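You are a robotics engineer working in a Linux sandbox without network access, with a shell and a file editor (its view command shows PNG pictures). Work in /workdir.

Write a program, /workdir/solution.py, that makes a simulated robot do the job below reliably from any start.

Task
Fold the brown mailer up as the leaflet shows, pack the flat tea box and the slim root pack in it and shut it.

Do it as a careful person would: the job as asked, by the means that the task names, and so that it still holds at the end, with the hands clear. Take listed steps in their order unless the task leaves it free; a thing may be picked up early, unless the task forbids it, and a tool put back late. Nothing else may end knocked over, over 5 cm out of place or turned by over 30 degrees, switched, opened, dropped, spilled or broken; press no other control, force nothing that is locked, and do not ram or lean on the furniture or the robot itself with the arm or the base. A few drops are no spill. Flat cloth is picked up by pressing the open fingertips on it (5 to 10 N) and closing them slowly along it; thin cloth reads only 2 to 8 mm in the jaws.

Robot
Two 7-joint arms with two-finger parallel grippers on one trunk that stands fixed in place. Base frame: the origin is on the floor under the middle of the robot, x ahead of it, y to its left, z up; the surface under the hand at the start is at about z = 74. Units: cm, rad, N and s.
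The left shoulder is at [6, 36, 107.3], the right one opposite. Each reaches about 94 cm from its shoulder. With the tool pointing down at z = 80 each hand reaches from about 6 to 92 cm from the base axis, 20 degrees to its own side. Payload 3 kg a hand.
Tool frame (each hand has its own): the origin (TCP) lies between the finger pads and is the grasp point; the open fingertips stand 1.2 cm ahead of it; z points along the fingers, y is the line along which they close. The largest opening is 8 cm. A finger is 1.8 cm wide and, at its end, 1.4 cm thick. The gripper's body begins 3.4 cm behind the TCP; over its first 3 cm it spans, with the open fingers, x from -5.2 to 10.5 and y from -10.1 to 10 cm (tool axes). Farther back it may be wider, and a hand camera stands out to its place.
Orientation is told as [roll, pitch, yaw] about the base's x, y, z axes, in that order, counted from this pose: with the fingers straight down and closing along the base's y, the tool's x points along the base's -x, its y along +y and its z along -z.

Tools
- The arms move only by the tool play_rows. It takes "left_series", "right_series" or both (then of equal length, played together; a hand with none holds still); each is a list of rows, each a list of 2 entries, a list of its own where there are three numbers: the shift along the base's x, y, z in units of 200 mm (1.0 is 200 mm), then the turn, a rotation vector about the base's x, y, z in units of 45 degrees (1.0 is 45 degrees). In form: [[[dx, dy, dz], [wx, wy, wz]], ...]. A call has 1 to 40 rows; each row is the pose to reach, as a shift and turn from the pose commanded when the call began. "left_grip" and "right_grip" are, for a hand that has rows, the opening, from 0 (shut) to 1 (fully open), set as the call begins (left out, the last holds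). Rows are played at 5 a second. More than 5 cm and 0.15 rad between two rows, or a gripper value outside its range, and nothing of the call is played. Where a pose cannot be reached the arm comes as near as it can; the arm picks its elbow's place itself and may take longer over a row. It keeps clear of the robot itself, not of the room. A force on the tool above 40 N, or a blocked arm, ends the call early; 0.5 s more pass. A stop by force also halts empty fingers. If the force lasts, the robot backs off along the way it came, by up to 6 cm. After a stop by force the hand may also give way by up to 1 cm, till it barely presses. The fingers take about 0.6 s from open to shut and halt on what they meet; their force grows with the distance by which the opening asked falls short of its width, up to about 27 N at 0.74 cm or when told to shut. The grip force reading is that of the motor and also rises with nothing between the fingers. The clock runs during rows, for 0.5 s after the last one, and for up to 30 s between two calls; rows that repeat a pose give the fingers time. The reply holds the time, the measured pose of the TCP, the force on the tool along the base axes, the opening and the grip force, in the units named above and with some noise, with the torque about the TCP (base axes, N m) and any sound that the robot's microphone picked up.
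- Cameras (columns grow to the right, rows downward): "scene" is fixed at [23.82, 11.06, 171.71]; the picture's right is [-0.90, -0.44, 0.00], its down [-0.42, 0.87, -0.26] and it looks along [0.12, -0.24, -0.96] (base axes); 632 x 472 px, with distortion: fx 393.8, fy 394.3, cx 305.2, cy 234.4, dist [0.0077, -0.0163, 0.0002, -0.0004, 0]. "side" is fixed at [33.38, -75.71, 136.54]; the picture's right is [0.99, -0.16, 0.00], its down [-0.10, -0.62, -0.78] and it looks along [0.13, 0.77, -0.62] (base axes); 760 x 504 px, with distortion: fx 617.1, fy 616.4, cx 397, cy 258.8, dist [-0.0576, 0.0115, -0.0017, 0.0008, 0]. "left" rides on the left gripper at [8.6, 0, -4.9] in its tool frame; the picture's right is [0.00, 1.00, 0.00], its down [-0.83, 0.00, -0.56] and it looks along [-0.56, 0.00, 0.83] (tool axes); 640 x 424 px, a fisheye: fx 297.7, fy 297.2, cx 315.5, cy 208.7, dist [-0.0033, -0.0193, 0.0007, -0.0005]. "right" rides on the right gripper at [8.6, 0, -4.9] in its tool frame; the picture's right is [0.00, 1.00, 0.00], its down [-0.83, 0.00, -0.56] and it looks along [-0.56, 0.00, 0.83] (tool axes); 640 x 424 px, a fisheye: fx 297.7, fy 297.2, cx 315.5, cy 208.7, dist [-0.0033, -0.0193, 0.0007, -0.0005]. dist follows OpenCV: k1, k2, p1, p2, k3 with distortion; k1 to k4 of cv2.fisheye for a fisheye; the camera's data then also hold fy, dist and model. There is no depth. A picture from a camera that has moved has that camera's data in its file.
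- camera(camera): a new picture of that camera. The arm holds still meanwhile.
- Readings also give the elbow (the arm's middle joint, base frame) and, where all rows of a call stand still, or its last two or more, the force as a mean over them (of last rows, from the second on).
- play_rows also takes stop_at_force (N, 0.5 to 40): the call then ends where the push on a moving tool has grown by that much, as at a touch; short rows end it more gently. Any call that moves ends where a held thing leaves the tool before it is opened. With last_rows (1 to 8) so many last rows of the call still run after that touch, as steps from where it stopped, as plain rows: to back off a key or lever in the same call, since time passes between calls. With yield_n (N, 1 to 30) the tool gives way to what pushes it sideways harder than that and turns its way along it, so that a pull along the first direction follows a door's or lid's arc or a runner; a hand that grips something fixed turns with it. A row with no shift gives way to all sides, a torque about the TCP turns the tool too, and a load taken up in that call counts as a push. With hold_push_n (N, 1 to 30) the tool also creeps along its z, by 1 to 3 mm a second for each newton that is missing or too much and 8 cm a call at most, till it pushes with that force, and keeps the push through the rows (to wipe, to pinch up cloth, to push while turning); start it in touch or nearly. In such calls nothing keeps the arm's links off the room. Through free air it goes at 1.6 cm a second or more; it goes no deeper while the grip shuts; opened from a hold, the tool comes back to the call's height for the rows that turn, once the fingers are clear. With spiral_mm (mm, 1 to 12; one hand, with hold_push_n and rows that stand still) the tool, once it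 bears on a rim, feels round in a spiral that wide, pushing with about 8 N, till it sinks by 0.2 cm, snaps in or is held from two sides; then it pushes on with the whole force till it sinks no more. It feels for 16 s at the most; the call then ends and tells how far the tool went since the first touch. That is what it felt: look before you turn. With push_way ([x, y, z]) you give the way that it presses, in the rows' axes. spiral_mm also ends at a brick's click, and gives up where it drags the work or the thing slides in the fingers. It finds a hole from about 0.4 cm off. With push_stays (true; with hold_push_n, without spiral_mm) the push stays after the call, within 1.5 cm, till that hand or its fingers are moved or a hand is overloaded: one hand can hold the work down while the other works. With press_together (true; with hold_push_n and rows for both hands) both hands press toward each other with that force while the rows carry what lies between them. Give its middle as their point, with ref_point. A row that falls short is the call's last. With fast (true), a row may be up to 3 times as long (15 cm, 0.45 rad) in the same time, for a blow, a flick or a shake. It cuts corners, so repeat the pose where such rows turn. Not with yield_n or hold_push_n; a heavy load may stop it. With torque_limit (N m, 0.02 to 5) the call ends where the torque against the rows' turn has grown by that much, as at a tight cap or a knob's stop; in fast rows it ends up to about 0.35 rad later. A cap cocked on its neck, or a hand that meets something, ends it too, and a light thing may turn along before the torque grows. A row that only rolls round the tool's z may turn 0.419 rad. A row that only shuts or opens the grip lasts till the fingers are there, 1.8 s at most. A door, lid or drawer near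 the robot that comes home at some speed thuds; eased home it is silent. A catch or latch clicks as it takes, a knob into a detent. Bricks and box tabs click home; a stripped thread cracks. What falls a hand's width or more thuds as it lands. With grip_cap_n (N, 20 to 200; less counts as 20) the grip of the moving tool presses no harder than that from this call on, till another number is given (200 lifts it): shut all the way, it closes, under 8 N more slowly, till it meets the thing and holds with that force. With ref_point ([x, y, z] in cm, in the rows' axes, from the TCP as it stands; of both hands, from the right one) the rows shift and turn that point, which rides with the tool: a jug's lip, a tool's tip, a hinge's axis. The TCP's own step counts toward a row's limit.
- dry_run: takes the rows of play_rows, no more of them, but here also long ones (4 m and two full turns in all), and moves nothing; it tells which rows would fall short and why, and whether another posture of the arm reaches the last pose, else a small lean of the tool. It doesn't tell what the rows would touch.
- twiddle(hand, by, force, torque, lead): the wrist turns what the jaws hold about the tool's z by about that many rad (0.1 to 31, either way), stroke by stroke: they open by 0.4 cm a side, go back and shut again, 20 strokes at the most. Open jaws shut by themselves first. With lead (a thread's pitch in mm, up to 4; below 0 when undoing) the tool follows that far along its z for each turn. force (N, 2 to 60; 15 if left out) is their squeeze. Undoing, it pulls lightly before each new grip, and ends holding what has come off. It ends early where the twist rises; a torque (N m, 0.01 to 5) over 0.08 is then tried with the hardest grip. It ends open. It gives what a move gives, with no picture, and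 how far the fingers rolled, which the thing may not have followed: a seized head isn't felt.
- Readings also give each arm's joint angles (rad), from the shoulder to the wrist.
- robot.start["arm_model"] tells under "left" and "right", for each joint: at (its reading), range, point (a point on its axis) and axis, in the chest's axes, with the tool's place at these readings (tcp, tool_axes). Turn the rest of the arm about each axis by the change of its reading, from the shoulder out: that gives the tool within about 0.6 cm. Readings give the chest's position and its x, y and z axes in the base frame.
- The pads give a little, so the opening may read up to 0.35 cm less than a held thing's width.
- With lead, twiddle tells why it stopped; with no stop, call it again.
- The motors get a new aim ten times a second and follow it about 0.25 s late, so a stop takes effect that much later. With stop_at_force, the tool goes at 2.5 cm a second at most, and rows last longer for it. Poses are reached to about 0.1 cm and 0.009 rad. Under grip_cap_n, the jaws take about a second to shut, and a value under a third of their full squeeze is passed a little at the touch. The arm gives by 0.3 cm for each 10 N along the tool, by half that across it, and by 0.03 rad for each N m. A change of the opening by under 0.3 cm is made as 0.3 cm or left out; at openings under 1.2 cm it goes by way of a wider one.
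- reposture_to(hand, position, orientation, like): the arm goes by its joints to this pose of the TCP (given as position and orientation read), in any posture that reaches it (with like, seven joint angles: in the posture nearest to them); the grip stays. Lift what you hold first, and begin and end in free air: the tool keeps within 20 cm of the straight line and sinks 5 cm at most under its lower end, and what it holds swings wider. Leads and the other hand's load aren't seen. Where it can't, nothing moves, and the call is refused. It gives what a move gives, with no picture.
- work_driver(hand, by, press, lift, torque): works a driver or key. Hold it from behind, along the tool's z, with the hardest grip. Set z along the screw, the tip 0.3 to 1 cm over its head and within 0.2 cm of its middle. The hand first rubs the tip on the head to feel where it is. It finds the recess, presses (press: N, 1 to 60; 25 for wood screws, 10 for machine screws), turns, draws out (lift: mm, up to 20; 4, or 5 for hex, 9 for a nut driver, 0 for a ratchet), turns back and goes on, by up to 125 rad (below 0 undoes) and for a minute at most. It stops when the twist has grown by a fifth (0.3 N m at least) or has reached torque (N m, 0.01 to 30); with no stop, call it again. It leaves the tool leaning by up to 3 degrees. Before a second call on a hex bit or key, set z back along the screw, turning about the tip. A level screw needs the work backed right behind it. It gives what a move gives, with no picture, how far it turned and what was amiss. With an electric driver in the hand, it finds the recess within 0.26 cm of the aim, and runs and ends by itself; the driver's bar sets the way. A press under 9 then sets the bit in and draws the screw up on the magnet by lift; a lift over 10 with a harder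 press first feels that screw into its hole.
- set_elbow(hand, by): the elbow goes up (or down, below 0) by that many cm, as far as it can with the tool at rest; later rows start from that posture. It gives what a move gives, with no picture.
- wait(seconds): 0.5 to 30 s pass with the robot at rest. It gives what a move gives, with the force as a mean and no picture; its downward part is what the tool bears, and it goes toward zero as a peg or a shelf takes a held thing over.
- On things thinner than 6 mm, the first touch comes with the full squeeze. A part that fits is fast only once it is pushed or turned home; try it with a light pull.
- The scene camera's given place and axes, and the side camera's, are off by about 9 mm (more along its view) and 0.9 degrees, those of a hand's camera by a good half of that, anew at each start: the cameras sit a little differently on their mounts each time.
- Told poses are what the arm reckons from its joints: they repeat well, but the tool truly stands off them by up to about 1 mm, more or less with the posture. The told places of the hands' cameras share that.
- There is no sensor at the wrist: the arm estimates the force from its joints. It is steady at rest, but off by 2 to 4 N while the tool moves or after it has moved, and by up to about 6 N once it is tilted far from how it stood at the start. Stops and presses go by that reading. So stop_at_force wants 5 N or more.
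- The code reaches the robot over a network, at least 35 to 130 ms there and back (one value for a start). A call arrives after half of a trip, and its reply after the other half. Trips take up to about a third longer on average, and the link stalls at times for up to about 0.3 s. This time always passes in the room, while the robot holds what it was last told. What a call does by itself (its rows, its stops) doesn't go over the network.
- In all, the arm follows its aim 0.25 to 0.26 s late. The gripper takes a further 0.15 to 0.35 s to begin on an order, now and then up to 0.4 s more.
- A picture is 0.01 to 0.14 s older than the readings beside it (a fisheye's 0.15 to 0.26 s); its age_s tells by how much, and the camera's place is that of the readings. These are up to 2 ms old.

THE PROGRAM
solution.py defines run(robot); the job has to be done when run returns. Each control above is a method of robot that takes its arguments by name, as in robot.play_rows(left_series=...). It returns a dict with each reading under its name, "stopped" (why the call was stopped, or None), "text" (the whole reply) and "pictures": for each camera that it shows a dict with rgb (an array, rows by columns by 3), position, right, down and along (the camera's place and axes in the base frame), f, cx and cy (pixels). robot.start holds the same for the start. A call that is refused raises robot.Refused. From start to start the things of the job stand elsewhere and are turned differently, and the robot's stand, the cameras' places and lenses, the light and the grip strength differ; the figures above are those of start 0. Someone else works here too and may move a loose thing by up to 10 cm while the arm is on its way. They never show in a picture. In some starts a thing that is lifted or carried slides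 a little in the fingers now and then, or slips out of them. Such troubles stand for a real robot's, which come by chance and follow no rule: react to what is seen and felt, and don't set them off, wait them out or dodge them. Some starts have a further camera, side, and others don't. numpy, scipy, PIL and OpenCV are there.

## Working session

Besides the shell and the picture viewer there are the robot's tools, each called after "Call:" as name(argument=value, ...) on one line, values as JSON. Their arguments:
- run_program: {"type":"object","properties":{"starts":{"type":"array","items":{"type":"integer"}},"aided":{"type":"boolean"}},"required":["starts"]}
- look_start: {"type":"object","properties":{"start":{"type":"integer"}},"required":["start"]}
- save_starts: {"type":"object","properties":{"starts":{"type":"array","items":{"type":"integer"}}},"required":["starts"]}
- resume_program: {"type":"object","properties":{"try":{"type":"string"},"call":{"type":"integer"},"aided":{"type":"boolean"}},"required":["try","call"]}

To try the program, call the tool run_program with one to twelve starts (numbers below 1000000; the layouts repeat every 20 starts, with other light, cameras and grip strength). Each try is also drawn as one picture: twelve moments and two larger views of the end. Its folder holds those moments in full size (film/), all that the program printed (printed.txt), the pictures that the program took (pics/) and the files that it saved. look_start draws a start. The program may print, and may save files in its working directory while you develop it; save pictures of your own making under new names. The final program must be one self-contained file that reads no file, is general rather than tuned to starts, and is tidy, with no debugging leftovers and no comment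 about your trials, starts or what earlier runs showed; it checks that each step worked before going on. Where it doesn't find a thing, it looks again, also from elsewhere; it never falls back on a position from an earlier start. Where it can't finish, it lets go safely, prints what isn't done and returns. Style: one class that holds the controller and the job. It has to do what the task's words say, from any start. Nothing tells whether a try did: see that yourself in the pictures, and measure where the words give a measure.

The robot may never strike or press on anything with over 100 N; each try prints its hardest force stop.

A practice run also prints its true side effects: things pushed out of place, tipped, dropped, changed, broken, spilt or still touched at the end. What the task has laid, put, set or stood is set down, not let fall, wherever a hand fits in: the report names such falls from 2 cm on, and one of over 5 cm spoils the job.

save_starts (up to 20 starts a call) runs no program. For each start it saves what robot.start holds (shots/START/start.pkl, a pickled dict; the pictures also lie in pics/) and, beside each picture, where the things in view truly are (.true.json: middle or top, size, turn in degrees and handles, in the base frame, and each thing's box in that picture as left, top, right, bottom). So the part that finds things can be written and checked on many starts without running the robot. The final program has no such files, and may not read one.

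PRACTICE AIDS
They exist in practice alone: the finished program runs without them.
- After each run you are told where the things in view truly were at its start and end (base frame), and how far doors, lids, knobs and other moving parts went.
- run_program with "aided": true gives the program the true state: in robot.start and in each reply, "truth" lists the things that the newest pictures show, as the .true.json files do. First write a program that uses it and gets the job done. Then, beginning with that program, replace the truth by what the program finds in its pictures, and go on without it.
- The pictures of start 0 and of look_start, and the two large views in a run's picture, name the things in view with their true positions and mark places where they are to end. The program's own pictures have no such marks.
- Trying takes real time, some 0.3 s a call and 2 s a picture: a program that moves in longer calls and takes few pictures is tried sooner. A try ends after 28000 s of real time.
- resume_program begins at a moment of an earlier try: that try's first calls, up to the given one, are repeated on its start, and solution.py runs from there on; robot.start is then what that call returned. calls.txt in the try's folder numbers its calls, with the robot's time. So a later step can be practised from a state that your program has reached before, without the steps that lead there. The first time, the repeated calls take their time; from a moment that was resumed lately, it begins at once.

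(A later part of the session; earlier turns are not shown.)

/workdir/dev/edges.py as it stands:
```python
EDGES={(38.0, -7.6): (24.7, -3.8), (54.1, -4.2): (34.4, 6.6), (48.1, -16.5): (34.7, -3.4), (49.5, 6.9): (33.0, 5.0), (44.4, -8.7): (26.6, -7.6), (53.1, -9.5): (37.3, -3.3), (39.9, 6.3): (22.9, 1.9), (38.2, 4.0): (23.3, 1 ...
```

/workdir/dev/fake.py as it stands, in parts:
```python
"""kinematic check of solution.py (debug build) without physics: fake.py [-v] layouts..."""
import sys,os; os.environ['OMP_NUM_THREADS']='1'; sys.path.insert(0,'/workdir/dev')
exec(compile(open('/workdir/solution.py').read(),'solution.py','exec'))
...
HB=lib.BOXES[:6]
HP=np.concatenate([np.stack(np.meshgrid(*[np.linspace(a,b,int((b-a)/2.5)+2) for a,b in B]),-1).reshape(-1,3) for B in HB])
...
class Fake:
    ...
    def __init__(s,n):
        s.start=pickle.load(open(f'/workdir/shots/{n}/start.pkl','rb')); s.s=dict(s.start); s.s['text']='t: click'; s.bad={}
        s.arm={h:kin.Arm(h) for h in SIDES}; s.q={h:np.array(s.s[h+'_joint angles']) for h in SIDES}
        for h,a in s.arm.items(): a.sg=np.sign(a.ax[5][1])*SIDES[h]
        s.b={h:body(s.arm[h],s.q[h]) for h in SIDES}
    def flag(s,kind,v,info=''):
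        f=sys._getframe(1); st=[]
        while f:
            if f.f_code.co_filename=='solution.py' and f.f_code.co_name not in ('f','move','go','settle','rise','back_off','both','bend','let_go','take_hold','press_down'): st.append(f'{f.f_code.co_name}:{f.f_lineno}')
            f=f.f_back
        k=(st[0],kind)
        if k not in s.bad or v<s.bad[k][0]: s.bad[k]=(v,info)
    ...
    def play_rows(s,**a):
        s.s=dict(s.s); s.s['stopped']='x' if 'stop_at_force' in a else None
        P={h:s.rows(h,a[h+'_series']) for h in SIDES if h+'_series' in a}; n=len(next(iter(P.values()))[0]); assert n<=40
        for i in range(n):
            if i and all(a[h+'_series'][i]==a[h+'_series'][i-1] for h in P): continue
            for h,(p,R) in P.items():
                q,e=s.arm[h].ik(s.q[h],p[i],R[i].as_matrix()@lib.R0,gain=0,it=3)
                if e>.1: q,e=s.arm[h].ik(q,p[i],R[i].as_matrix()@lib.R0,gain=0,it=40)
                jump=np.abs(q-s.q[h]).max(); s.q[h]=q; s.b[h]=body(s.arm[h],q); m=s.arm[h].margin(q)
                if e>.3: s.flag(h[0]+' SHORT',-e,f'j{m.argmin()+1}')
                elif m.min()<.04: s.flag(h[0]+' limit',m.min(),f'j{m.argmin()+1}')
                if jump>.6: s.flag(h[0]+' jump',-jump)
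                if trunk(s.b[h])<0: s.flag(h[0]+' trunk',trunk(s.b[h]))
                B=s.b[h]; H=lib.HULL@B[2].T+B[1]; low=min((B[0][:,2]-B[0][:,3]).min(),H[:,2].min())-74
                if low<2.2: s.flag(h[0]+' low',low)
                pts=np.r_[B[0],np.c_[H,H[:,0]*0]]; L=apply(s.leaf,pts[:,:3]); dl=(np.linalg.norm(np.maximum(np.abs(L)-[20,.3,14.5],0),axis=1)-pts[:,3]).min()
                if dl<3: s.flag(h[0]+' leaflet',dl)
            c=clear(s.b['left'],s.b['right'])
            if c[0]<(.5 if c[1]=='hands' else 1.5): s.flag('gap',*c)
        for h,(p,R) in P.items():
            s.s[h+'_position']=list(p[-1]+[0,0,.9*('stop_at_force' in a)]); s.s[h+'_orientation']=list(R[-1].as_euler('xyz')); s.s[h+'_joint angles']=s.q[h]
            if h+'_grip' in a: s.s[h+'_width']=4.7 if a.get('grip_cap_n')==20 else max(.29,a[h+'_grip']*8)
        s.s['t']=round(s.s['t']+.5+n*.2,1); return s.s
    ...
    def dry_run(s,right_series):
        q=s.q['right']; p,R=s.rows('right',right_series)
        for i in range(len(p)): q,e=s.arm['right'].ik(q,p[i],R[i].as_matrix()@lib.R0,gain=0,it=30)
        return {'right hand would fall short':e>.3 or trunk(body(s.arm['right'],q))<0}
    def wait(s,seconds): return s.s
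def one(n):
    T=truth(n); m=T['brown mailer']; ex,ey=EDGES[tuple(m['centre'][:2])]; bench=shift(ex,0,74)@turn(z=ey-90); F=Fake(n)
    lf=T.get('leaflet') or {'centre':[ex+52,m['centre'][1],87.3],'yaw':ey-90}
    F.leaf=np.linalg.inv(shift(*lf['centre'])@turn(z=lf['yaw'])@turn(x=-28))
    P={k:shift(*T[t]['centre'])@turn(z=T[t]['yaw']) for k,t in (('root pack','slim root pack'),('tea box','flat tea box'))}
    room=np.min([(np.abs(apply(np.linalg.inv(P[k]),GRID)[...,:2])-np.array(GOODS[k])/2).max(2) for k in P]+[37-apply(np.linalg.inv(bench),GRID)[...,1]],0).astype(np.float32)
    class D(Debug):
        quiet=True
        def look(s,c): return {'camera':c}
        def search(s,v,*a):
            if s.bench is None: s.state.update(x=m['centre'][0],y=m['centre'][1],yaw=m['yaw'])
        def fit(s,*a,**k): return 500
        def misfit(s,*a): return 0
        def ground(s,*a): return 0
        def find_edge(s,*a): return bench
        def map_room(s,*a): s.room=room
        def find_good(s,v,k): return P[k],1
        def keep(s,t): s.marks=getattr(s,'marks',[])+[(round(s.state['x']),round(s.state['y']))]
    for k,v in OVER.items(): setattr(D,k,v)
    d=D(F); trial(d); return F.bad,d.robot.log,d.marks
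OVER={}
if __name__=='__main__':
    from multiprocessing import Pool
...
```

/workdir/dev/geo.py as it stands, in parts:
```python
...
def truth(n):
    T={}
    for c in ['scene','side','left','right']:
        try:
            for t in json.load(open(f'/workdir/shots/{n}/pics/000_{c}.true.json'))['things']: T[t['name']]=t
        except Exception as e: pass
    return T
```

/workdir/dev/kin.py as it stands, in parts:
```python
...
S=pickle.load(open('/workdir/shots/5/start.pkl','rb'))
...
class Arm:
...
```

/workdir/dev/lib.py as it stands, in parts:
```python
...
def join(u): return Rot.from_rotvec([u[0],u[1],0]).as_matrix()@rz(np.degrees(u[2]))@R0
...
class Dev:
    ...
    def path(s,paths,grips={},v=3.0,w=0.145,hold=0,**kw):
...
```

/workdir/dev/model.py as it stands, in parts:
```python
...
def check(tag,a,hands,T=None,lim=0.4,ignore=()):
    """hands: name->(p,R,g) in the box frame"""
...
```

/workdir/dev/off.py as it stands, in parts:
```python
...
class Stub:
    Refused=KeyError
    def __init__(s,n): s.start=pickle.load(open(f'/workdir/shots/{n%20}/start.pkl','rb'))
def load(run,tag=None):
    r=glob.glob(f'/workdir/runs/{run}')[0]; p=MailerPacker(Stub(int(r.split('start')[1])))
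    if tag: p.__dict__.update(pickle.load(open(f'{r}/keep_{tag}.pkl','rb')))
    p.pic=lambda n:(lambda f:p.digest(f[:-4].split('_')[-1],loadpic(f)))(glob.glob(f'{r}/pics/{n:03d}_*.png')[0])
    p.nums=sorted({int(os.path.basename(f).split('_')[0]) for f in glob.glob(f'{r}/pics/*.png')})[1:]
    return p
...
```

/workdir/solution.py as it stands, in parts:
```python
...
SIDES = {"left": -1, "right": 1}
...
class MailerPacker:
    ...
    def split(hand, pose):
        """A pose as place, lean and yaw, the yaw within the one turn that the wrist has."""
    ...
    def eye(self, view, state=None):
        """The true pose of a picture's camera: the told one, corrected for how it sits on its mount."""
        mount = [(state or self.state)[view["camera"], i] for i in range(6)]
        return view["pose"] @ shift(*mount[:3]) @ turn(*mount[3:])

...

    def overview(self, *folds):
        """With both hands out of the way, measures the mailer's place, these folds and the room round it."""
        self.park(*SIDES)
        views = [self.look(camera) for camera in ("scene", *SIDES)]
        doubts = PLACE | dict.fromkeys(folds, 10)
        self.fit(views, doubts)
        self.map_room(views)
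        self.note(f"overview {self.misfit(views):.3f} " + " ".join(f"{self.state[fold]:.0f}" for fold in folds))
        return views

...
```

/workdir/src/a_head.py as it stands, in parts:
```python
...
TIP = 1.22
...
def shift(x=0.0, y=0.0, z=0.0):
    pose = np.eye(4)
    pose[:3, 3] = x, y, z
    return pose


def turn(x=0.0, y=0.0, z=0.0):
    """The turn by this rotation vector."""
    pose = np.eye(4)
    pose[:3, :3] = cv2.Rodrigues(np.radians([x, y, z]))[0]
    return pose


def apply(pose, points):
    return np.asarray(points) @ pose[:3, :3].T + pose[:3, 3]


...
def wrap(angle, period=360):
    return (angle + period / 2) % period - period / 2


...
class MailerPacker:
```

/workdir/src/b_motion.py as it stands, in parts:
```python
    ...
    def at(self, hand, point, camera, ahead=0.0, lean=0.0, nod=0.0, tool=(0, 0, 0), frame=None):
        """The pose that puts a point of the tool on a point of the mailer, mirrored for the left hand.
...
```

```bash
cd /workdir && sed -n 1,60p dev/lib.py | cut -c1-220; cat dev/geo.py | head -30 | cut -c1-200
```

```text
import numpy as np, pickle, math
from scipy.spatial.transform import Rotation as Rot, Slerp
np.set_printoptions(precision=2,suppress=True,linewidth=200)
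R0=np.diag([-1.,1,-1])
def rx(a): return Rot.from_euler('x',a,degrees=True).as_matrix()
def ry(a): return Rot.from_euler('y',a,degrees=True).as_matrix()
def rz(a): return Rot.from_euler('z',a,degrees=True).as_matrix()
def V(*a): return np.array(a,float)
def split(h,p,R):
    up=-R[:,2]; ax=np.cross([0,0,1],up); n=np.linalg.norm(ax); lean=ax/max(n,1e-9)*np.arctan2(n,up[2])
    T=Rot.from_rotvec(-lean).as_matrix()@R@R0
    mid=np.arctan2(p[1]-(36 if h=='left' else -36),p[0]-6)-np.pi/4
    return V(lean[0],lean[1],mid+(np.arctan2(T[1,0],T[0,0])-mid+np.pi)%(2*np.pi)-np.pi)
def join(u): return Rot.from_rotvec([u[0],u[1],0]).as_matrix()@rz(np.degrees(u[2]))@R0
def back(q,s): return (q[0]-s*q[1][:,2],q[1])
HULL=np.array([(x,y,z) for X,Y,Z in (((-2.1,2.1),(-9.7,9.7),(-4.3,-12)),((7.6,10.2),(-1.8,1.8),(-4.9,)),((11.2,),(-1.8,1.8),(-6.3,-8.5)),((-5.2,),(-1.8,1.8),(-4.5,-9.2))) for x in X for y in Y for z in Z])
BOXES=np.array([((-1,1),(-1.5,1.5),(-3.4,1.22)),((-1.9,1.9),(-9,9),(-4.3,-3.4)),((-2.1,2.1),(-10.1,10.1),(-12,-4.2)),((-5.2,-2),(-1.8,1.8),(-9.2,-4.5)),((7.6,11),(-1.8,1.8),(-8.5,-4.9)),((3,8),(-.7,.7),(-10,-7.3)),((-4.2
PTS=np.concatenate([np.stack(np.meshgrid(*[np.linspace(a,b,int((b-a)/1.5)+2) for a,b in B]),-1).reshape(-1,3) for B in BOXES])
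def gap(a,b):
    q=(PTS@a[1].T+a[0]-b[0])@b[1]; d=np.abs(q[:,None]-BOXES.mean(2))-(BOXES[...,1]-BOXES[...,0])/2
    return (np.linalg.norm(np.maximum(d,0),axis=2)+np.minimum(d.max(2),0)).min()
class Dev:
    floor=0.0
    def __init__(s,robot):
        s.r=robot; s.s=robot.start; s.cmd={}; s.T={}
        for h in ('left','right'): s.sync(h)
        s.upd()
    def upd(s):
        for t in s.s.get('truth') or []: s.T[t['name'].replace('brown mailer ','')]=t
    def pose(s,h):
        return V(*s.s[h+'_position']), Rot.from_euler('xyz',s.s[h+'_orientation']).as_matrix()@R0
    def sync(s,h): s.cmd[h]=s.pose(h)
    def F(s,h): return V(*s.s[h+'_contact_force'])
    def extra(s):
        return [l for l in s.s['text'].split('\n') if not l.startswith(('left_','right_','chest','t:','left joints','right joints'))]
    def path(s,paths,grips={},v=3.0,w=0.145,hold=0,**kw):
        n=max(len(p) for p in paths.values())
        P={h:[s.cmd[h]]+list(p)+[p[-1]]*(n-len(p)) for h,p in paths.items()}
        out={h:[] for h in P}
        for i in range(n):
            k=1; U={}
            for h in P:
                (a,A),(b,B)=P[h][i],P[h][i+1]
                U[h]=split(h,a,A),split(h,b,B)
                if Rot.from_matrix(B@A.T).magnitude()<0.5: U[h][1][2]=U[h][0][2]+(U[h][1][2]-U[h][0][2]+np.pi)%(2*np.pi)-np.pi
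                du=U[h][1]-U[h][0]
                k=max(k,math.ceil(np.linalg.norm(b-a)/v-1e-6),math.ceil((np.linalg.norm(du[:2])+abs(du[2]))/w-1e-6))
            for h in P:
                (a,A),(b,B)=P[h][i],P[h][i+1]
                for j in range(1,k+1): out[h].append((a+(b-a)*j/k,join(U[h][0]+(U[h][1]-U[h][0])*j/k)))
        for h in out:
            low=min(p[2]+(HULL@R[2]).min() for p,R in out[h])-74
            if low<s.floor: raise Exception(f'{h} hull low {low:.1f}')
        g=min(min(gap(a,b),gap(b,a)) for a,b in zip(*[out.get(k,[s.cmd[k]]*len(out[h])) for k in ('left','right')]))
        if g<0.3: print('   GAP',round(g,1))
        for h in out: out[h]+=[out[h][-1]]*hold
        N=len(out[h])
        for i in range(0,N,24):
            a=dict(kw)
            for h in out:
import numpy as np, cv2, json, pickle
from PIL import Image
def project(cam, P):
    P=np.asarray(P,float); d=P-np.array(cam['position'])
    x=d@np.array(cam['right']); y=d@np.array(cam['down']); z=d@np.array(cam['along'])
    k=cam.get('dist',[0]*5)
    if cam.get('model')=='fisheye':
        r=np.hypot(x,y)+1e-12; th=np.arctan2(r,z); t2=th*th
        td=th*(1+t2*(k[0]+t2*(k[1]+t2*(k[2]+t2*k[3]))))
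        a=x/r*td; b=y/r*td
    else:
        a0=x/z;b0=y/z;r2=a0*a0+b0*b0
        g=1+r2*(k[0]+r2*(k[1]+r2*k[4]))
        a=a0*g+2*k[2]*a0*b0+k[3]*(r2+2*a0*a0); b=b0*g+k[2]*(r2+2*b0*b0)+2*k[3]*a0*b0
    return np.stack([cam['f']*a+cam['cx'],cam.get('fy',cam['f'])*b+cam['cy']],-1)
def rectify(cam,o,ex,ey,xr,yr,res):
    xs=np.arange(xr[0],xr[1],res); ys=np.arange(yr[1],yr[0],-res)
    X,Y=np.meshgrid(xs,ys)
    P=np.array(o)+X[...,None]*np.array(ex)+Y[...,None]*np.array(ey)
    uv=project(cam,P).astype(np.float32)
    return cv2.remap(cam['rgb'],uv[...,0],uv[...,1],cv2.INTER_CUBIC)
def loadpic(p):
    c=json.load(open(p[:-4]+'.json')); c['rgb']=np.array(Image.open(p).convert('RGB')); return c
def truth(n):
    T={}
    for c in ['scene','side','left','right']:
        try:
            for t in json.load(open(f'/workdir/shots/{n}/pics/000_{c}.true.json'))['things']: T[t['name']]=t
        except Exception as e: pass
    return T
```

```bash
cd /workdir && cat > dev/tab.py <<'E'
exec(open('/workdir/dev/off.py').read())
from edges import EDGES
for n in range(20):
    T=truth(n); m=T['brown mailer']; ex,ey=EDGES[tuple(m['centre'][:2])]; B=np.linalg.inv(shift(ex,0,74)@turn(z=ey-90))
    o=f'{n:2d} e{ex:.0f}/{ey:+.0f}'
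    for k,a in (('brown mailer','M'),('slim root pack','R'),('flat tea box','T'),('leaflet','L'),('muslin','mu')):
        if k in T:
            p=apply(B,T[k]['centre']); o+=f" {a}({p[0]:.0f},{p[1]:.0f},{wrap(T[k]['yaw']-ey+90,180):.0f})"
    print(o)
E
python3 dev/tab.py; cat runs/046*/printed.txt | tail -12 | cut -c1-250
```

```text
(42, 115, 3.1, 2.7) [93, 94, 44, 122] [ 2. -1.  2.] [ 0.35 -0.3   0.1 ]
(33, 117, 3.6, 2.6) [93, 94, 54, 124] [ 0. -0.  4.] [ 0.45 -0.3   0.1 ]
(24, 112, 4.2, 2.3) [93, 94, 61, 121] [-1. -1.  4.] [ 0.45 -0.3   0.1 ]
wide [93, 94, 64, 106] [0. 1. 3.] [ 0.45 -0.4   0.1 ]
(0, 7) [93, 94, 74, 102] [-0.  1.  3.] [ 0.45 -0.4   0.1 ]
(-1, 6.5) [93, 94, 81, 98] [0. 2. 2.] [ 0.35 -1.3   0.1 ]
(-2.5, 6.2) [93, 94, 85, 94] [1. 1. 2.] [ 0.45 -2.5   0.1 ]
(-3, 6) [93, 94, 88, 92] [1. 2. 3.] [ 0.45 -2.9   0.1 ]
(-3, 5.8) [93, 94, 90, 89] [0. 0. 4.] [ 0.45 -2.9   0.1 ]
(-3, 5.5) [93, 94, 92, 88] [ 2. -2.  8.] [ 0.45 -2.9   0.1 ]
free [93, 94, 92, 88] [1. 0. 1.] [ 0.45 -2.9   0.1 ]
end [93, 94, 92, 88] [-0. -0.  1.] [ 0.45 -2.9   0.1 ]Traceback (most recent call last):
  File "/workdir/dev/tab.py", line 8, in <module>
    p=apply(B,T[k]['centre']); o+=f" {a}({p[0]:.0f},{p[1]:.0f},{wrap(T[k]['yaw']-ey+90,180):.0f})"
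                                                                     ~~~~^^^^^^^
KeyError: 'yaw'
```

```bash
cd /workdir && sed -i "s/T\[k\]\['yaw'\]/T[k].get('yaw',0)/" dev/tab.py && python3 dev/tab.py
```

```text
 0 e25/-4 M(7,14,-16) R(-23,15,-75) T(31,21,-68) mu(46,26,-86)
 1 e34/+7 M(6,19,-3) R(-27,11,-45) T(30,5,-79) mu(41,26,83)
 2 e35/-3 M(16,14,-48) R(-16,13,67) T(39,12,30) L(0,56,10)
 3 e33/+5 M(-5,17,67) R(-36,10,18) T(13,13,-61) mu(30,26,85)
 4 e27/-8 M(6,19,22) R(-19,16,-83) T(32,17,-70) L(12,51,-12) mu(50,27,-82)
 5 e37/-3 M(9,16,-10) R(-20,17,36) T(36,21,82)
 6 e23/+2 M(-6,17,15) R(-31,9,-31) T(24,18,78) L(-1,53,11) mu(39,26,88)
 7 e23/+1 M(-4,15,-26) R(-33,19,-47) T(25,15,-86) L(-3,51,-7) mu(37,27,89)
 8 e28/-3 M(-4,19,-37) R(-25,11,-63) T(26,20,-41) mu(43,26,-87)
 9 e24/-7 M(-5,14,-22) R(-28,8,78) T(24,13,-76) L(-10,54,-10) mu(37,27,-83)
10 e33/-0 M(-8,15,65) R(-40,19,-31) T(17,9,73) mu(31,25,-90)
11 e32/-0 M(12,15,20) R(-15,13,76) T(36,13,-42) mu(47,27,-90)
12 e36/-5 M(13,11,-34) R(-14,21,-26) T(36,10,-89) L(8,52,-8)
13 e27/+3 M(-13,18,19) R(-43,15,31) T(14,8,-35)
14 e23/-1 M(4,21,-71) R(-26,17,82) T(33,13,60) L(-3,50,14) mu(44,29,-89)
15 e25/+1 M(-11,11,19) R(-38,12,13) T(21,9,-57) L(-14,52,-6)
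16 e28/-6 M(2,10,18) R(-29,8,-4) T(29,15,84) L(10,54,8) mu(42,26,-84)
17 e25/+4 M(3,14,-33) R(-29,22,37) T(25,9,63) L(-2,56,-8) mu(40,28,86)
18 e23/-1 M(-4,19,-16) R(-28,9,-32) T(25,21,-65) mu(40,27,-89)
19 e38/-4 M(9,18,39) R(-25,14,0) T(31,21,37) mu(44,27,-86)
```

```bash
cd /workdir && which gcc cc g++ clang tcc; python3 -c "import numba" ; python3 --version; python3 -c "
import pickle
s=pickle.load(open('shots/5/start.pkl','rb')); m=s['arm_model']['right']
import numpy as np
np.set_printoptions(precision=2,suppress=True)
for k in m: print(k,np.array(m[k]).tolist())
"; cat runs/048_start19/printed.txt | cut -c1-200 | tail -20
```

```text
Python 3.13.15
at [0.10594, -0.22393, 0.07522, 2.46196, 0.02094, 0.90391, 0.1665]
range [[-2.86234, 2.86234], [-1.72788, 1.72788], [-2.86234, 2.86234], [0.10472, 3.03687], [-2.86234, 2.86234], [-0.57596, 3.12414], [-3.64774, 2.07694]]
point [[6.0, -36.0, 0.0], [6.0, -36.0, 0.0], [-0.98, -36.74, 30.81], [6.93, -35.28, 32.64], [41.68, -29.27, 15.34], [41.68, -29.27, 15.34], [50.35, -27.82, 4.63]]
axis [[0.0, 0.0, 1.0], [-0.1058, 0.9944, 0.0], [-0.2209, -0.0235, 0.975], [-0.1784, 0.9838, -0.0167], [0.7744, 0.1299, -0.6192], [-0.1656, 0.9862, -0.0003], [-0.0007, -0.0004, -1.0]]
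slides [False, False, False, False, False, False, False]
tcp [50.34, -27.82, -5.37]
tool_axes [[-1.0, 0.0, 0.0007], [0.0, 1.0, -0.0004], [-0.0007, -0.0004, -1.0]]
  >> 12 17.8 ['left hand out of reach, approached as far as the arm can: row 3 (row 3: joint 1 at its end (1 is at the shoulder); short by 1.7 cm and 0.087 rad)']
^
  File "solution.py", line 437, in survey
    self.settle(hand, self.at(hand, point, camera, lean=lean, frame=middle))
    ~~~~~~~~~~~^^^^^^^^^^^^^^^^^^^^^^^^^^^^^^^^^^^^^^^^^^^^^^^^^^^^^^^^^^^^^
  File "solution.py", line 187, in settle
    self.go(hand, *path, rest=0.6, **options)
    ~~~~~~~^^^^^^^^^^^^^^^^^^^^^^^^^^^^^^^^^^
  File "solution.py", line 177, in go
    return self.move({hand: path or [self.aim[hand]]}, None if grip is None else {hand: grip}, **options)
           ~~~~~~~~~^^^^^^^^^^^^^^^^^^^^^^^^^^^^^^^^^^^^^^^^^^^^^^^^^^^^^^^^^^^^^^^^^^^^^^^^^^^^^^^^^^^^^
  File "solution.py", line 172, in move
    raise RuntimeError("an arm was held up")
RuntimeError: an arm was held up
which: no gcc in (/usr/local/sbin:/usr/local/bin:/usr/sbin:/usr/bin:/sbin:/bin)
which: no cc in (/usr/local/sbin:/usr/local/bin:/usr/sbin:/usr/bin:/sbin:/bin)
which: no g++ in (/usr/local/sbin:/usr/local/bin:/usr/sbin:/usr/bin:/sbin:/bin)
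which: no clang in (/usr/local/sbin:/usr/local/bin:/usr/sbin:/usr/bin:/sbin:/bin)
which: no tcc in (/usr/local/sbin:/usr/local/bin:/usr/sbin:/usr/bin:/sbin:/bin)
Traceback (most recent call last):
  File "<string>", line 1, in <module>
    import numba
ModuleNotFoundError: No module named 'numba'
```

```bash
cd /workdir && cat > dev/post.py <<'E'
"""vectorised kinematic check. post.py [scan] [rand] [layouts]"""
import sys,os; os.environ['OMP_NUM_THREADS']='1'; sys.path.insert(0,'/workdir/dev')
import fake
from fake import *
SKIP=('f','move','go','settle','rise','back_off','both','bend','let_go','take_hold','press_down','pinch','approach','<genexpr>','<listcomp>','one','trial','<module>','attempt')
def label():
    f=sys._getframe(1); st=[]
    while f:
        if f.f_code.co_filename=='solution.py' and f.f_code.co_name not in SKIP: st.append(f'{f.f_code.co_name}:{f.f_lineno}')
        f=f.f_back
    return st[0] if not st[0].startswith(('park','overview')) else st[0].split(':')[0]+'@'+st[-1]
class Rec:
    Refused=KeyError
    def __init__(s,n):
        s.start=pickle.load(open(f'/workdir/shots/{n%20}/start.pkl','rb')); s.s=dict(s.start); s.s['text']='t: click'; s.bad=s.ev=[]
        s.cur={h:(np.array(s.s[h+'_position']),lib.R0) for h in SIDES}
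    rows=Fake.rows; camera=Fake.camera; wait=Fake.wait
    def play_rows(s,**a):
        s.s=dict(s.s); s.s['stopped']='x' if 'stop_at_force' in a else None; lab=label()
        P={h:s.rows(h,a[h+'_series']) for h in SIDES if h+'_series' in a}; n=len(next(iter(P.values()))[0]); assert n<=40
        M={h:R.as_matrix()@lib.R0 for h,(p,R) in P.items()}
        for i in range(n):
            if i and all(a[h+'_series'][i]==a[h+'_series'][i-1] for h in P): continue
            s.cur={**s.cur,**{h:(P[h][0][i],M[h][i]) for h in P}}; s.ev.append((lab,s.cur,{},tuple(P)))
        for h,(p,R) in P.items():
            s.s[h+'_position']=list(p[-1]+[0,0,.9*('stop_at_force' in a)]); s.s[h+'_orientation']=list(R[-1].as_euler('xyz'))
            if h+'_grip' in a: s.s[h+'_width']=4.7 if a.get('grip_cap_n')==20 else max(.29,a[h+'_grip']*8)
        s.s['t']=round(s.s['t']+.5+n*.2,1); return s.s
    def reposture_to(s,hand,position,orientation,like=None):
        s.cur={**s.cur,hand:(np.array(position),Rotation.from_euler('xyz',orientation).as_matrix()@lib.R0)}; s.ev.append((label(),s.cur,{hand:like},(hand,)))
        s.s={**s.s,hand+'_position':list(position),hand+'_orientation':list(orientation),'t':s.s['t']+4}; return s.s
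    def dry_run(s,right_series):
        p,R=s.rows('right',right_series); H=HP@(R[-1].as_matrix()@lib.R0).T+p[-1]; w=p[-1]-(R[-1].as_matrix()@lib.R0)[:,2]*24
        return {'right hand would fall short':min(np.hypot(*H[:,:2].T).min(),np.hypot(*w[:2])-4.6)<7}
fake.Fake=Rec
def fk(a,q):
    R=np.tile(np.eye(3),(len(q),1,1)); t=np.zeros((len(q),3)); P=[];A=[]; d=q-a.q0; S=np.sin(d); C=1-np.cos(d)
    for i,(p,x) in enumerate(zip(a.pt,a.ax)):
        K=np.array([[0,-x[2],x[1]],[x[2],0,-x[0]],[-x[1],x[0],0]]); P.append(R@p+t); A.append(R@x)
        R=R@(np.eye(3)+S[:,i,None,None]*K+C[:,i,None,None]*(K@K)); t=P[-1]-R@p
    return R@a.tcp+t,R@a.R,np.stack(P,1),np.stack(A,1)
def ik(a,q,p,R,it):
    for i in range(it+1):
        x,X,P,A=fk(a,q); e=np.c_[(p-x)/30,Rotation.from_matrix(R@X.swapaxes(1,2)).as_rotvec() if it>5 else np.cross(X,R,axis=1).sum(2)/2]
        if i==it: break
        J=np.concatenate([np.cross(A,x[:,None]-P)/30,A],2)
        for k in range(2):
            dq=(J@np.linalg.solve(J.swapaxes(1,2)@J+1e-3*np.eye(6),e[...,None]))[...,0]
            lock=((q<=a.lo)&(dq<0))|((q>=a.hi)&(dq>0))
            if not lock.any(): break
            J=J*~lock[...,None]
        q=np.clip(q+dq*np.minimum(1,.3/(np.abs(dq).max(1,keepdims=True)+1e-9)),a.lo,a.hi)
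    return q,30*(np.linalg.norm(e[:,:3],axis=1)+np.linalg.norm(e[:,3:],axis=1)),(x,X,P,A)
RAD=np.array([6.5]*8+[5.6]*4+[3.6]*6+[4.7]*4+[4.5]*3+[4.6]*5)
def bodies(a,x,R,P,A):
    P=P.swapaxes(0,1); A=A.swapaxes(0,1); d=A[4]; sg=A[5]*a.sg; z=R[...,2]; w=x-z*((x-P[4])*z).sum(1,keepdims=True); L=np.linspace
    return np.concatenate([L(P[1],P[2],5),L(P[3]-6*A[3],P[3]+6*A[3],3),L(P[4]-38.4*d,P[4]-23*d,4),L(P[4]-20*d+4*sg,P[4]-5*d+9.5*sg,6),L(P[4]-sg,P[4]+8.8*sg,4),L(P[4],w,3),L(w-4*z,w+7*z,5)]).swapaxes(0,1)
ARM={h:kin.Arm(h) for h in SIDES}
for h,a in ARM.items():
    a.sg=np.sign(a.ax[5][1])*SIDES[h]; a.flip=np.sign(a.ax[4]@(a.pt[4]-a.pt[3]))
def swivel(a,q):
    x,X,P,A=a.fk(q); u=P[4]-P[1]; u/=np.linalg.norm(u); e=P[3]-P[1]; up=np.array([0,0,1.])-u[2]*u; up/=np.linalg.norm(up)
    return np.degrees(np.arctan2(e@np.cross(u,up),e@up))
def family(p,R,angles):
    a=ARM['right']; q,_=a.ik(np.array([0,-.5,-.2,2.7,0,.9,-1.4]),p,R,0,30); out=[]; prev=np.array([1,0,-1,0,0,0,0.])
    for t in angles:
        while swivel(a,q)<t:
            x,X,P,A=a.fk(q); n=np.linalg.svd(np.r_[np.cross(A,x-P).T/30,A.T])[2][-1]; n*=np.sign(swivel(a,q+.01*n)-swivel(a,q)); q,_=a.ik(q+.02*n,p,R,0,2)
        out.append(q)
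    return np.array(out)
def track(E,h,angles):
    a=ARM[h]; L=len(E); K=len(angles) if angles else 1; N=max(map(len,E)); q=np.tile(a.q0,(L*K,1)); O={k:[] for k in 'q e B x R'.split()}; fam=None
    for i in range(N):
        ev=[e[min(i,len(e)-1)] for e in E]; p=np.repeat([e[1][h][0] for e in ev],K,0); R=np.repeat([e[1][h][1] for e in ev],K,0); it=3 if i else 30
        for l,e in enumerate(ev):
            if h in e[2] and i<len(E[l]):
                if angles and fam is None: m=np.diag([1,SIDES[h],1]); fam=family(m@e[1][h][0],m@e[1][h][1]@m,angles); h=='right' and 'v' in sys.argv and print(fam)
                q[l*K:l*K+K]=fam if angles else e[2][h]; it=12
        q,er,(x,X,P,A)=ik(a,q,p,R,it); A[:,4]*=a.flip
        for k,v in zip(O,(q.copy(),er,bodies(a,x,X,P,A),x,X)): O[k].append(np.float32(v))
    return {k:np.array(v).reshape(N,L,K,*v[0].shape[1:]) for k,v in O.items()}
def boxd(pts,x,R):
    d=np.abs(((pts-x[...,None,:])@R)[...,None,:]-np.float32(HB.mean(2)))-np.float32(HB[...,1]-HB[...,0])/2
    return (np.linalg.norm(np.maximum(d,0),axis=-1)+np.minimum(d.max(-1),0)).min(-1)
def rec(n):
    out=sys.stdout; sys.stdout=open(os.devnull,'w'); r=fake.one(n); sys.stdout=out; return r
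def metrics(z):
    l,T,leaf,n=z; M={}
    for h in SIDES:
        t={k:v for k,v in T[h].items()}; a=ARM[h]; m=np.minimum(t['q']-a.lo,a.hi-t['q']); H=np.float32(lib.HULL)@t['R'].swapaxes(-1,-2)+t['x'][...,None,:]
        M[h[0]+' lim']=np.where(t['e']>.3,-t['e'],m.min(-1)),m.argmin(-1)+1
        pts=np.concatenate([t['B'],H],-2); r=np.r_[RAD,[0]*H.shape[-2]]
        d=np.hypot(pts[...,0],pts[...,1])-r-6.7; M[h[0]+' trunk']=d.min(-1),d.argmin(-1)
        d=t['B'][...,2]-RAD-74; M[h[0]+' low']=d.min(-1),d.argmin(-1)
        d=np.linalg.norm(np.maximum(np.abs(apply(leaf,pts))-[20,.3,14.5],0),axis=-1)-r; M[h[0]+' leaf']=d.min(-1),d.argmin(-1)
    A,B=T['left'],T['right']; I=slice(12,None)
    D=(np.linalg.norm(A['B'][...,I,None,:]-B['B'][...,None,I,:],axis=-1)-RAD[I,None]-RAD[I]).min((-1,-2))
    G=np.stack([D,(boxd(A['B'][...,I,:],B['x'],B['R'])-RAD[I]).min(-1),(boxd(B['B'][...,I,:],A['x'],A['R'])-RAD[I]).min(-1)]); M['gap']=G.min(0),G.argmin(0)
    if D.shape[1]==1:
        near=np.linalg.norm(A['x']-B['x'],axis=-1)<26; g=np.full(D.shape,9.)
        g[near]=np.minimum(*[boxd(np.float32(HP)@u['R'][near].swapaxes(-1,-2)+u['x'][near][:,None],v['x'][near],v['R'][near]).min(-1) for u,v in ((A,B),(B,A))]); M['hands']=g,np.int8(g*0)
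    return M
LIM={'lim':.1,'trunk':1,'low':3,'leaf':3,'gap':1.5,'hands':.5}
if __name__=='__main__':
    from multiprocessing import Pool
    N=[int(a) for a in sys.argv[1:] if a.isdigit()] or (list(range(20,60)) if 'rand' in sys.argv else list(range(20))); angles=[0,15,30,40,50,60,70,80] if 'scan' in sys.argv else None
    pool=Pool(2); res=pool.map(rec,N); E=[r[0] for r in res]; print('time',res[0][1][-1]['t'],'calls',res[0][1][-1]['n'])
    T=dict(zip(SIDES,pool.starmap(track,[(E,h,angles) for h in SIDES])))
    MM=pool.map(metrics,[(l,{h:{k:v[:len(E[l]),l] for k,v in T[h].items()} for h in SIDES},res[l][3],N[l]) for l in range(len(N))])
    pickle.dump((N,E,{h:T[h]['q'] for h in SIDES},[r[2] for r in res]),open('/tmp/post.pkl','wb')); W={}
    for l,M in enumerate(MM):
        labs=np.array([e[0].split(':')[0] if angles else e[0] for e in E[l]]); mv={h[0]:np.array([h in e[3] for e in E[l]]) for h in SIDES}
        for lab in dict.fromkeys(labs):
            for k,(v,i) in M.items():
                sel=(labs==lab)&(mv[k[0]] if k[1]==' ' else True)
                if sel.any(): j=v[sel].argmin(0); W.setdefault((str(lab),k),[]).append((v[sel].min(0),i[sel][j,range(len(j))],N[l]))
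    for (lab,k),L in W.items():
        V=np.array([x[0] for x in L]); lim=LIM[k.split()[-1]]
        if V.min()>=lim: continue
        if angles: print(f'{lab[:22]:22s}{k:8s}',' '.join(f'{max(v,-9.9):5.2f}/{L[j][1][c]:<2d}' if v<lim else '   .    ' for c,(v,j) in enumerate(zip(V.min(0),V.argmin(0)))))
        else: print(lab,k,f'x{(V<lim).sum()}',' '.join(f'{L[j][2]}:{V[j,0]:.2f}/{L[j][1][0]}' for j in V[:,0].argsort()[:3] if V[j,0]<lim))
E
sed -i 's/return F.bad,d.robot.log,d.marks/return F.bad,d.robot.log,d.marks,F.leaf/' dev/fake.py
time python3 dev/post.py scan v
```

```text
time 587.2 calls 239
park@survey           l lim       .        .        .        .      0.04/1   0.09/1   0.09/1   0.09/1 
park@survey           l trunk     .        .        .     -3.02/5     .        .        .        .    
park@survey           r lim       .        .        .        .      0.03/1     .        .        .    
park@survey           r trunk     .        .        .     -1.67/7     .        .        .        .    
survey                l lim       .        .        .     -3.13/4  -9.90/1  -9.90/1  -9.90/1  -9.90/1 
survey                l trunk     .        .      0.67/5  -3.24/5     .        .        .        .    
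survey                r lim       .        .        .     -2.51/4  -9.90/1  -9.90/1  -9.90/1  -9.90/1 
survey                r trunk     .        .        .     -2.55/7     .        .        .        .    
slide                 l lim       .        .        .        .     -9.90/1  -9.90/1  -9.90/1  -9.90/1 
slide                 l trunk     .        .        .        .     -1.77/5     .        .        .    
slide                 r lim       .        .        .     -1.84/4  -9.90/2  -9.90/2  -9.90/2  -9.90/2 
slide                 r trunk     .        .        .     -0.92/7  -2.25/7     .        .        .    
slide                 gap         .      0.33/0  -4.50/0  -6.36/0  -7.35/0     .        .        .    
park@bring_to_edge    gap         .        .        .     -1.70/0  -0.31/0     .        .        .    
fold_front            l lim       .        .        .     -9.90/2  -9.90/2  -9.90/2  -9.90/2  -9.90/2 
fold_front            l trunk     .        .     -0.87/5     .        .        .        .        .    
fold_front            r lim    -3.19/7  -9.90/7  -9.90/7  -9.90/7  -9.90/7  -9.90/7  -9.90/7  -9.90/2 
fold_front            r trunk  -9.90/8  -9.90/8  -9.90/8  -9.90/8  -9.90/8  -9.90/8  -9.45/10 -8.30/8 
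fold_front            gap         .      1.44/0   0.97/1     .        .        .        .        .    
park@fold_front       l lim       .        .        .     -9.90/1  -9.90/1  -9.90/1  -9.90/1  -9.90/1 
park@fold_front       r lim    -3.91/6  -9.90/7  -9.90/7  -9.90/7  -9.90/7  -9.90/7  -9.90/7  -9.90/7 
park@fold_front       r trunk  -9.90/17 -8.76/15 -8.76/15 -8.76/15 -8.76/15 -8.76/15 -8.76/15 -7.30/16
fold_back             l lim    -9.90/6  -6.55/1  -6.55/1  -6.55/1  -6.55/1  -9.90/1  -9.90/1  -9.90/1 
fold_back             l trunk  -9.90/8  -5.16/8  -5.89/5  -7.47/8  -9.90/8  -7.14/15    .        .    
fold_back             r lim    -2.38/4  -2.38/4  -2.54/1  -9.90/4  -9.90/4  -9.90/4  -9.90/4  -9.90/4 
fold_back             r trunk     .     -2.07/7   0.35/7   0.35/7     .        .        .        .    
fold_back             gap      -5.79/0   0.56/1   0.56/1   0.56/1   0.56/1   0.56/1   0.56/1   0.56/1 
park@fold_back        l lim    -9.90/6  -9.90/6  -9.21/6  -9.21/6  -9.21/6  -8.92/6  -7.92/6     .    
park@fold_back        l trunk  -9.90/9     .        .        .        .        .        .        .    
park@fold_back        r lim       .      0.09/4   0.10/4   0.10/4     .        .        .        .    
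park@fold_back        gap       0.10/0     .        .        .        .        .        .        .    
turn_square           l lim       .        .     -1.77/1  -1.97/1   0.00/1   0.02/1   0.05/1  -0.00/2 
turn_square           l trunk     .        .     -2.68/5     .        .        .        .        .    
fold_ear              l lim    -2.90/6  -9.90/6  -9.90/6  -9.90/6  -9.90/6  -1.26/4  -1.26/4  -1.26/4 
fold_ear              l trunk  -3.14/5  -5.90/5     .        .        .        .        .        .    
fold_ear              r lim    -1.94/6  -9.90/6  -9.90/6  -9.90/6  -9.90/6  -1.70/4  -1.70/4  -1.70/4 
fold_ear              r trunk  -9.90/8  -5.02/7     .        .        .        .        .        .    
fold_ear              gap      -7.25/0  -6.72/0  -2.58/0     .        .        .        .        .    
crease_wall           l lim     0.00/6  -9.90/6  -9.90/6  -9.90/6  -9.90/6   0.00/1   0.07/2  -0.00/2 
crease_wall           l trunk     .     -4.49/8  -2.60/5     .        .        .        .        .    
crease_wall           r lim    -0.56/6  -9.90/6  -9.90/6  -9.90/6  -9.90/6  -0.00/2  -0.00/2  -0.00/2 
crease_wall           r trunk  -3.48/7  -3.79/8     .        .        .        .        .        .    
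crease_wall           gap      -5.99/0  -6.12/0  -1.18/0     .        .        .        .        .    
stand_back_wall       l lim       .        .     -0.80/6  -0.32/1   0.00/1   0.00/1     .     -0.00/2 
stand_back_wall       l trunk     .        .     -2.90/5     .        .        .        .        .    
stand_back_wall       r lim    -5.31/6  -9.90/6  -9.90/6  -9.90/6  -9.90/6   0.04/2   0.04/2   0.04/2 
stand_back_wall       r trunk     .     -0.86/7     .        .        .        .        .        .    
stand_back_wall       gap      -7.89/0  -6.76/0  -5.46/0     .        .        .        .        .    
roll_wall             l lim    -0.41/6  -9.90/6  -9.90/6  -9.90/6  -9.90/6  -9.90/6  -0.00/2  -0.00/2 
roll_wall             l trunk  -1.02/5  -7.00/5     .        .        .        .        .        .    
roll_wall             r lim    -1.59/6  -9.90/6  -9.90/6  -9.90/6  -9.90/6  -9.90/6  -0.00/2  -0.00/2 
roll_wall             r trunk  -1.96/7  -6.61/7     .        .        .        .        .        .    
roll_wall             gap      -7.53/0  -7.21/0  -2.07/0     .        .        .        .        .    
first_side            l lim       .        .        .      0.00/1     .        .        .      0.02/2 
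first_side            gap      -4.25/0  -3.90/0     .        .        .        .        .        .    
park@first_side       l lim       .        .      0.10/4  -3.39/6     .        .        .      0.01/2 
park@first_side       r lim    -9.90/6  -9.90/6  -9.90/6  -9.90/6  -9.90/6  -9.90/6     .        .    
park@first_side       r trunk     .     -3.35/8     .        .        .        .        .        .    
park@first_side       gap      -2.05/0  -2.81/0  -0.42/0     .        .        .        .        .    
second_side           r lim    -0.00/4  -0.00/4  -6.48/1  -9.90/6  -3.45/6   0.00/1   0.08/4   0.08/2 
second_side           r trunk     .     -3.71/8     .        .        .        .        .        .    
park@second_side      l lim    -9.90/6  -9.90/6  -9.90/6  -9.90/6  -9.90/6  -9.90/6     .        .    
park@second_side      l trunk     .     -4.53/8     .        .        .        .        .        .    
park@second_side      r lim    -0.00/4  -2.18/4   0.00/6   0.00/6   0.00/6   0.04/4   0.07/4   0.08/4 
park@second_side      gap      -2.98/2  -4.63/0  -0.70/2  -0.70/2  -0.32/2     .        .        .    
pack                  l lim    -3.53/4  -3.55/4  -3.53/4  -4.84/2  -4.84/2  -8.37/2  -8.37/2  -8.37/2 
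pack                  l trunk  -0.92/5  -0.90/5  -2.94/5  -3.12/5  -0.95/5  -0.91/5     .        .    
pack                  r lim    -2.03/4  -2.06/4  -2.05/4  -3.69/4  -2.04/4  -9.90/2  -9.90/2  -9.90/2 
pack                  r trunk     .        .      0.04/7  -1.87/7  -4.12/7  -0.89/7     .        .    
park@pack             l lim    -0.40/4     .     -0.41/4  -4.21/1  -4.21/1  -4.21/1  -4.21/1  -4.21/1 
park@pack             l trunk     .        .     -1.09/5     .        .        .        .        .    
park@overview         r lim       .        .        .        .        .     -9.20/1  -9.20/1  -9.20/1 
park@overview         r trunk     .        .        .      0.61/7  -1.43/7     .        .        .    
wing                  l lim     0.01/4  -7.03/4  -4.06/1  -4.35/1  -1.87/6   0.00/1   0.08/4   0.01/2 
wing                  l trunk     .     -3.04/5     .        .        .        .        .        .    
wing                  r lim    -0.00/4  -9.90/1  -8.79/6  -5.67/1  -6.38/1   0.00/1   0.07/4   0.01/2 
wing                  r trunk     .     -1.99/7     .        .        .        .        .        .    
fold_wing             l lim       .        .     -2.12/1  -9.90/2  -9.90/2  -9.90/2  -9.90/2  -9.90/2 
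fold_wing             l trunk     .      0.31/5  -6.98/5     .        .        .        .        .    
fold_wing             r lim       .        .     -3.47/4  -9.90/2  -9.90/2  -9.90/2  -9.90/2  -9.90/2 
fold_wing             r trunk     .      0.08/7  -7.18/7     .        .        .        .        .    
fold_wing             gap      -5.86/0  -6.39/0   1.07/0   1.07/0   1.25/0     .        .        .    
park@wing             l lim    -0.00/4  -0.00/4  -0.00/4  -0.00/4  -1.38/6   0.02/4   0.05/4   0.01/2 
park@wing             r lim    -0.00/4  -2.55/6  -0.00/4  -0.00/4  -0.00/4   0.01/4   0.04/4   0.04/2 
shut                  l lim     0.06/4   0.01/4  -0.00/4  -0.00/4   0.00/1  -1.41/1     .     -0.00/2 
shut                  l trunk     .     -1.34/5     .        .        .        .        .        .    
shut                  r lim    -0.90/4  -0.95/4  -1.08/2  -1.24/1  -9.90/1  -9.90/1  -9.90/1  -9.90/1 
shut                  r trunk     .        .      0.52/7  -3.34/7     .        .        .        .    
park@shut             l lim     0.01/4  -0.00/4  -0.00/4  -0.00/4   0.01/4  -0.37/6   0.05/4   0.00/2 
park@shut             r lim       .        .        .        .      0.01/1   0.01/1   0.01/1   0.01/1 
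park@shut             r trunk     .        .        .      0.38/7     .        .        .        .    
[[ 0.   -0.49 -0.17  2.73 -0.1   0.9  -1.48]
 [ 0.29 -0.54 -0.47  2.72 -0.29  0.93 -1.34]
 [ 0.64 -0.68 -0.81  2.7  -0.56  1.03 -1.13]
 [ 0.8  -0.8  -0.94  2.68 -0.7   1.12 -1.01]
 [ 0.92 -0.94 -1.04  2.66 -0.83  1.23 -0.91]
 [ 1.02 -1.08 -1.1   2.65 -0.94  1.35 -0.83]
 [ 1.11 -1.24 -1.13  2.63 -1.03  1.48 -0.75]
 [ 1.19 -1.39 -1.15  2.62 -1.12  1.62 -0.69]]
real	0m16.981s
user	0m27.905s
sys	0m1.905s
```

```bash
cd /workdir && python3 - <<'E'
import pickle
s=pickle.load(open('shots/5/start.pkl','rb')); print(s['arm_model']['left']['range'][-1],s['arm_model']['left']['axis'][-1])
E
cat > dev/k3.py <<'E'
import sys; sys.path.insert(0,'/workdir/dev')
from post import *
a=ARM['right']; np.set_printoptions(precision=2,suppress=True,linewidth=200)
class S: start=pickle.load(open('/workdir/shots/5/start.pkl','rb'))
p=MailerPacker(S); rng=np.random.default_rng(0)
def feas(T):
    q=rng.uniform(a.lo,a.hi,(600,7)); q[:,3]=2.5; q[:,5]=rng.uniform(.3,2,600); q[:,4]*=.6
    q,e,(x,X,P,A)=ik(a,q,np.tile(T[:3,3],(600,1)),np.tile(T[:3,:3],(600,1,1)),40); A[:,4]*=a.flip
    B=bodies(a,x,X,P,A); tr=(np.hypot(B[...,0],B[...,1])-RAD-6.7).min(1); m=np.minimum(q-a.lo,a.hi-q).min(1)
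    ok=(e<.1)&(tr>0)&(m>.08)&(np.abs(q[:,4])<2.2); o=''
    for br in (q[:,1]<0,q[:,1]>0):
        sw=[swivel(a,k) for k in q[ok&br]]; o+=f'[{min(sw):4.0f},{max(sw):4.0f}]' if sw else '[   none  ]'
    return o
if __name__=='__main__':
  for cam in (-90,-70):
    for ex in (23,28,36):
        for ah in (20,30):
            o=f'cam{cam} ex{ex} ah{ah} '
            for y in (-5,0,7,14):
                p.state.update(x=ex+8.8,y=y,yaw=-90)
                o+=f' y{y}:'+feas(p.at('right',(2.8,-10,-1.5),cam,ah,tool=(-.9,0,TIP)))
            print(o)
E
python3 dev/k3.py
```

```text
[-3.64774, 2.07694] [-0.0004, 0.0002, 1.0]
cam-90 ex23 ah20  y-5:[ -12,  16][ -14,  26] y0:[ -11,  12][ -10,  13] y7:[   none  ][   none  ] y14:[   none  ][   none  ]
cam-90 ex23 ah30  y-5:[   none  ][   none  ] y0:[   none  ][   none  ] y7:[   none  ][   none  ] y14:[   none  ][   none  ]
cam-90 ex28 ah20  y-5:[ -15,  10][ -15,  11] y0:[   none  ][ -12,  -9] y7:[   none  ][   none  ] y14:[   none  ][   none  ]
cam-90 ex28 ah30  y-5:[  10,  16][ -14,  33] y0:[ -11,  20][ -11,  24] y7:[   none  ][   none  ] y14:[   none  ][   none  ]
cam-90 ex36 ah20  y-5:[ -14, -14][ -16,   8] y0:[   none  ][   3,  11] y7:[   none  ][   none  ] y14:[   none  ][ -10,  -5]
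cam-90 ex36 ah30  y-5:[  12,  12][ -16,  13] y0:[   none  ][ -15,   4] y7:[   none  ][   none  ] y14:[   none  ][   none  ]
cam-70 ex23 ah20  y-5:[ -10, -10][ -12, -11] y0:[  85,  90][  88,  88] y7:[   none  ][  87,  87] y14:[   none  ][   1,  90]
cam-70 ex23 ah30  y-5:[   none  ][ -11,  -3] y0:[   none  ][   none  ] y7:[   none  ][   none  ] y14:[   none  ][   none  ]
cam-70 ex28 ah20  y-5:[ -16,  76][ -15,  72] y0:[  64,  80][  66,  87] y7:[   none  ][  91,  91] y14:[  13,  14][  -3,  88]
cam-70 ex28 ah30  y-5:[   none  ][ -12,  -8] y0:[   none  ][   none  ] y7:[   none  ][   none  ] y14:[   none  ][  78,  87]
cam-70 ex36 ah20  y-5:[  40,  76][ -10,  67] y0:[  67,  81][   3,  74] y7:[ -16,  89][ -15,  85] y14:[  16,  25][  -9,  86]
cam-70 ex36 ah30  y-5:[ -12, -12][   none  ] y0:[  62,  62][  57,  64] y7:[   none  ][  63,  73] y14:[   none  ][  -8,  75]
```

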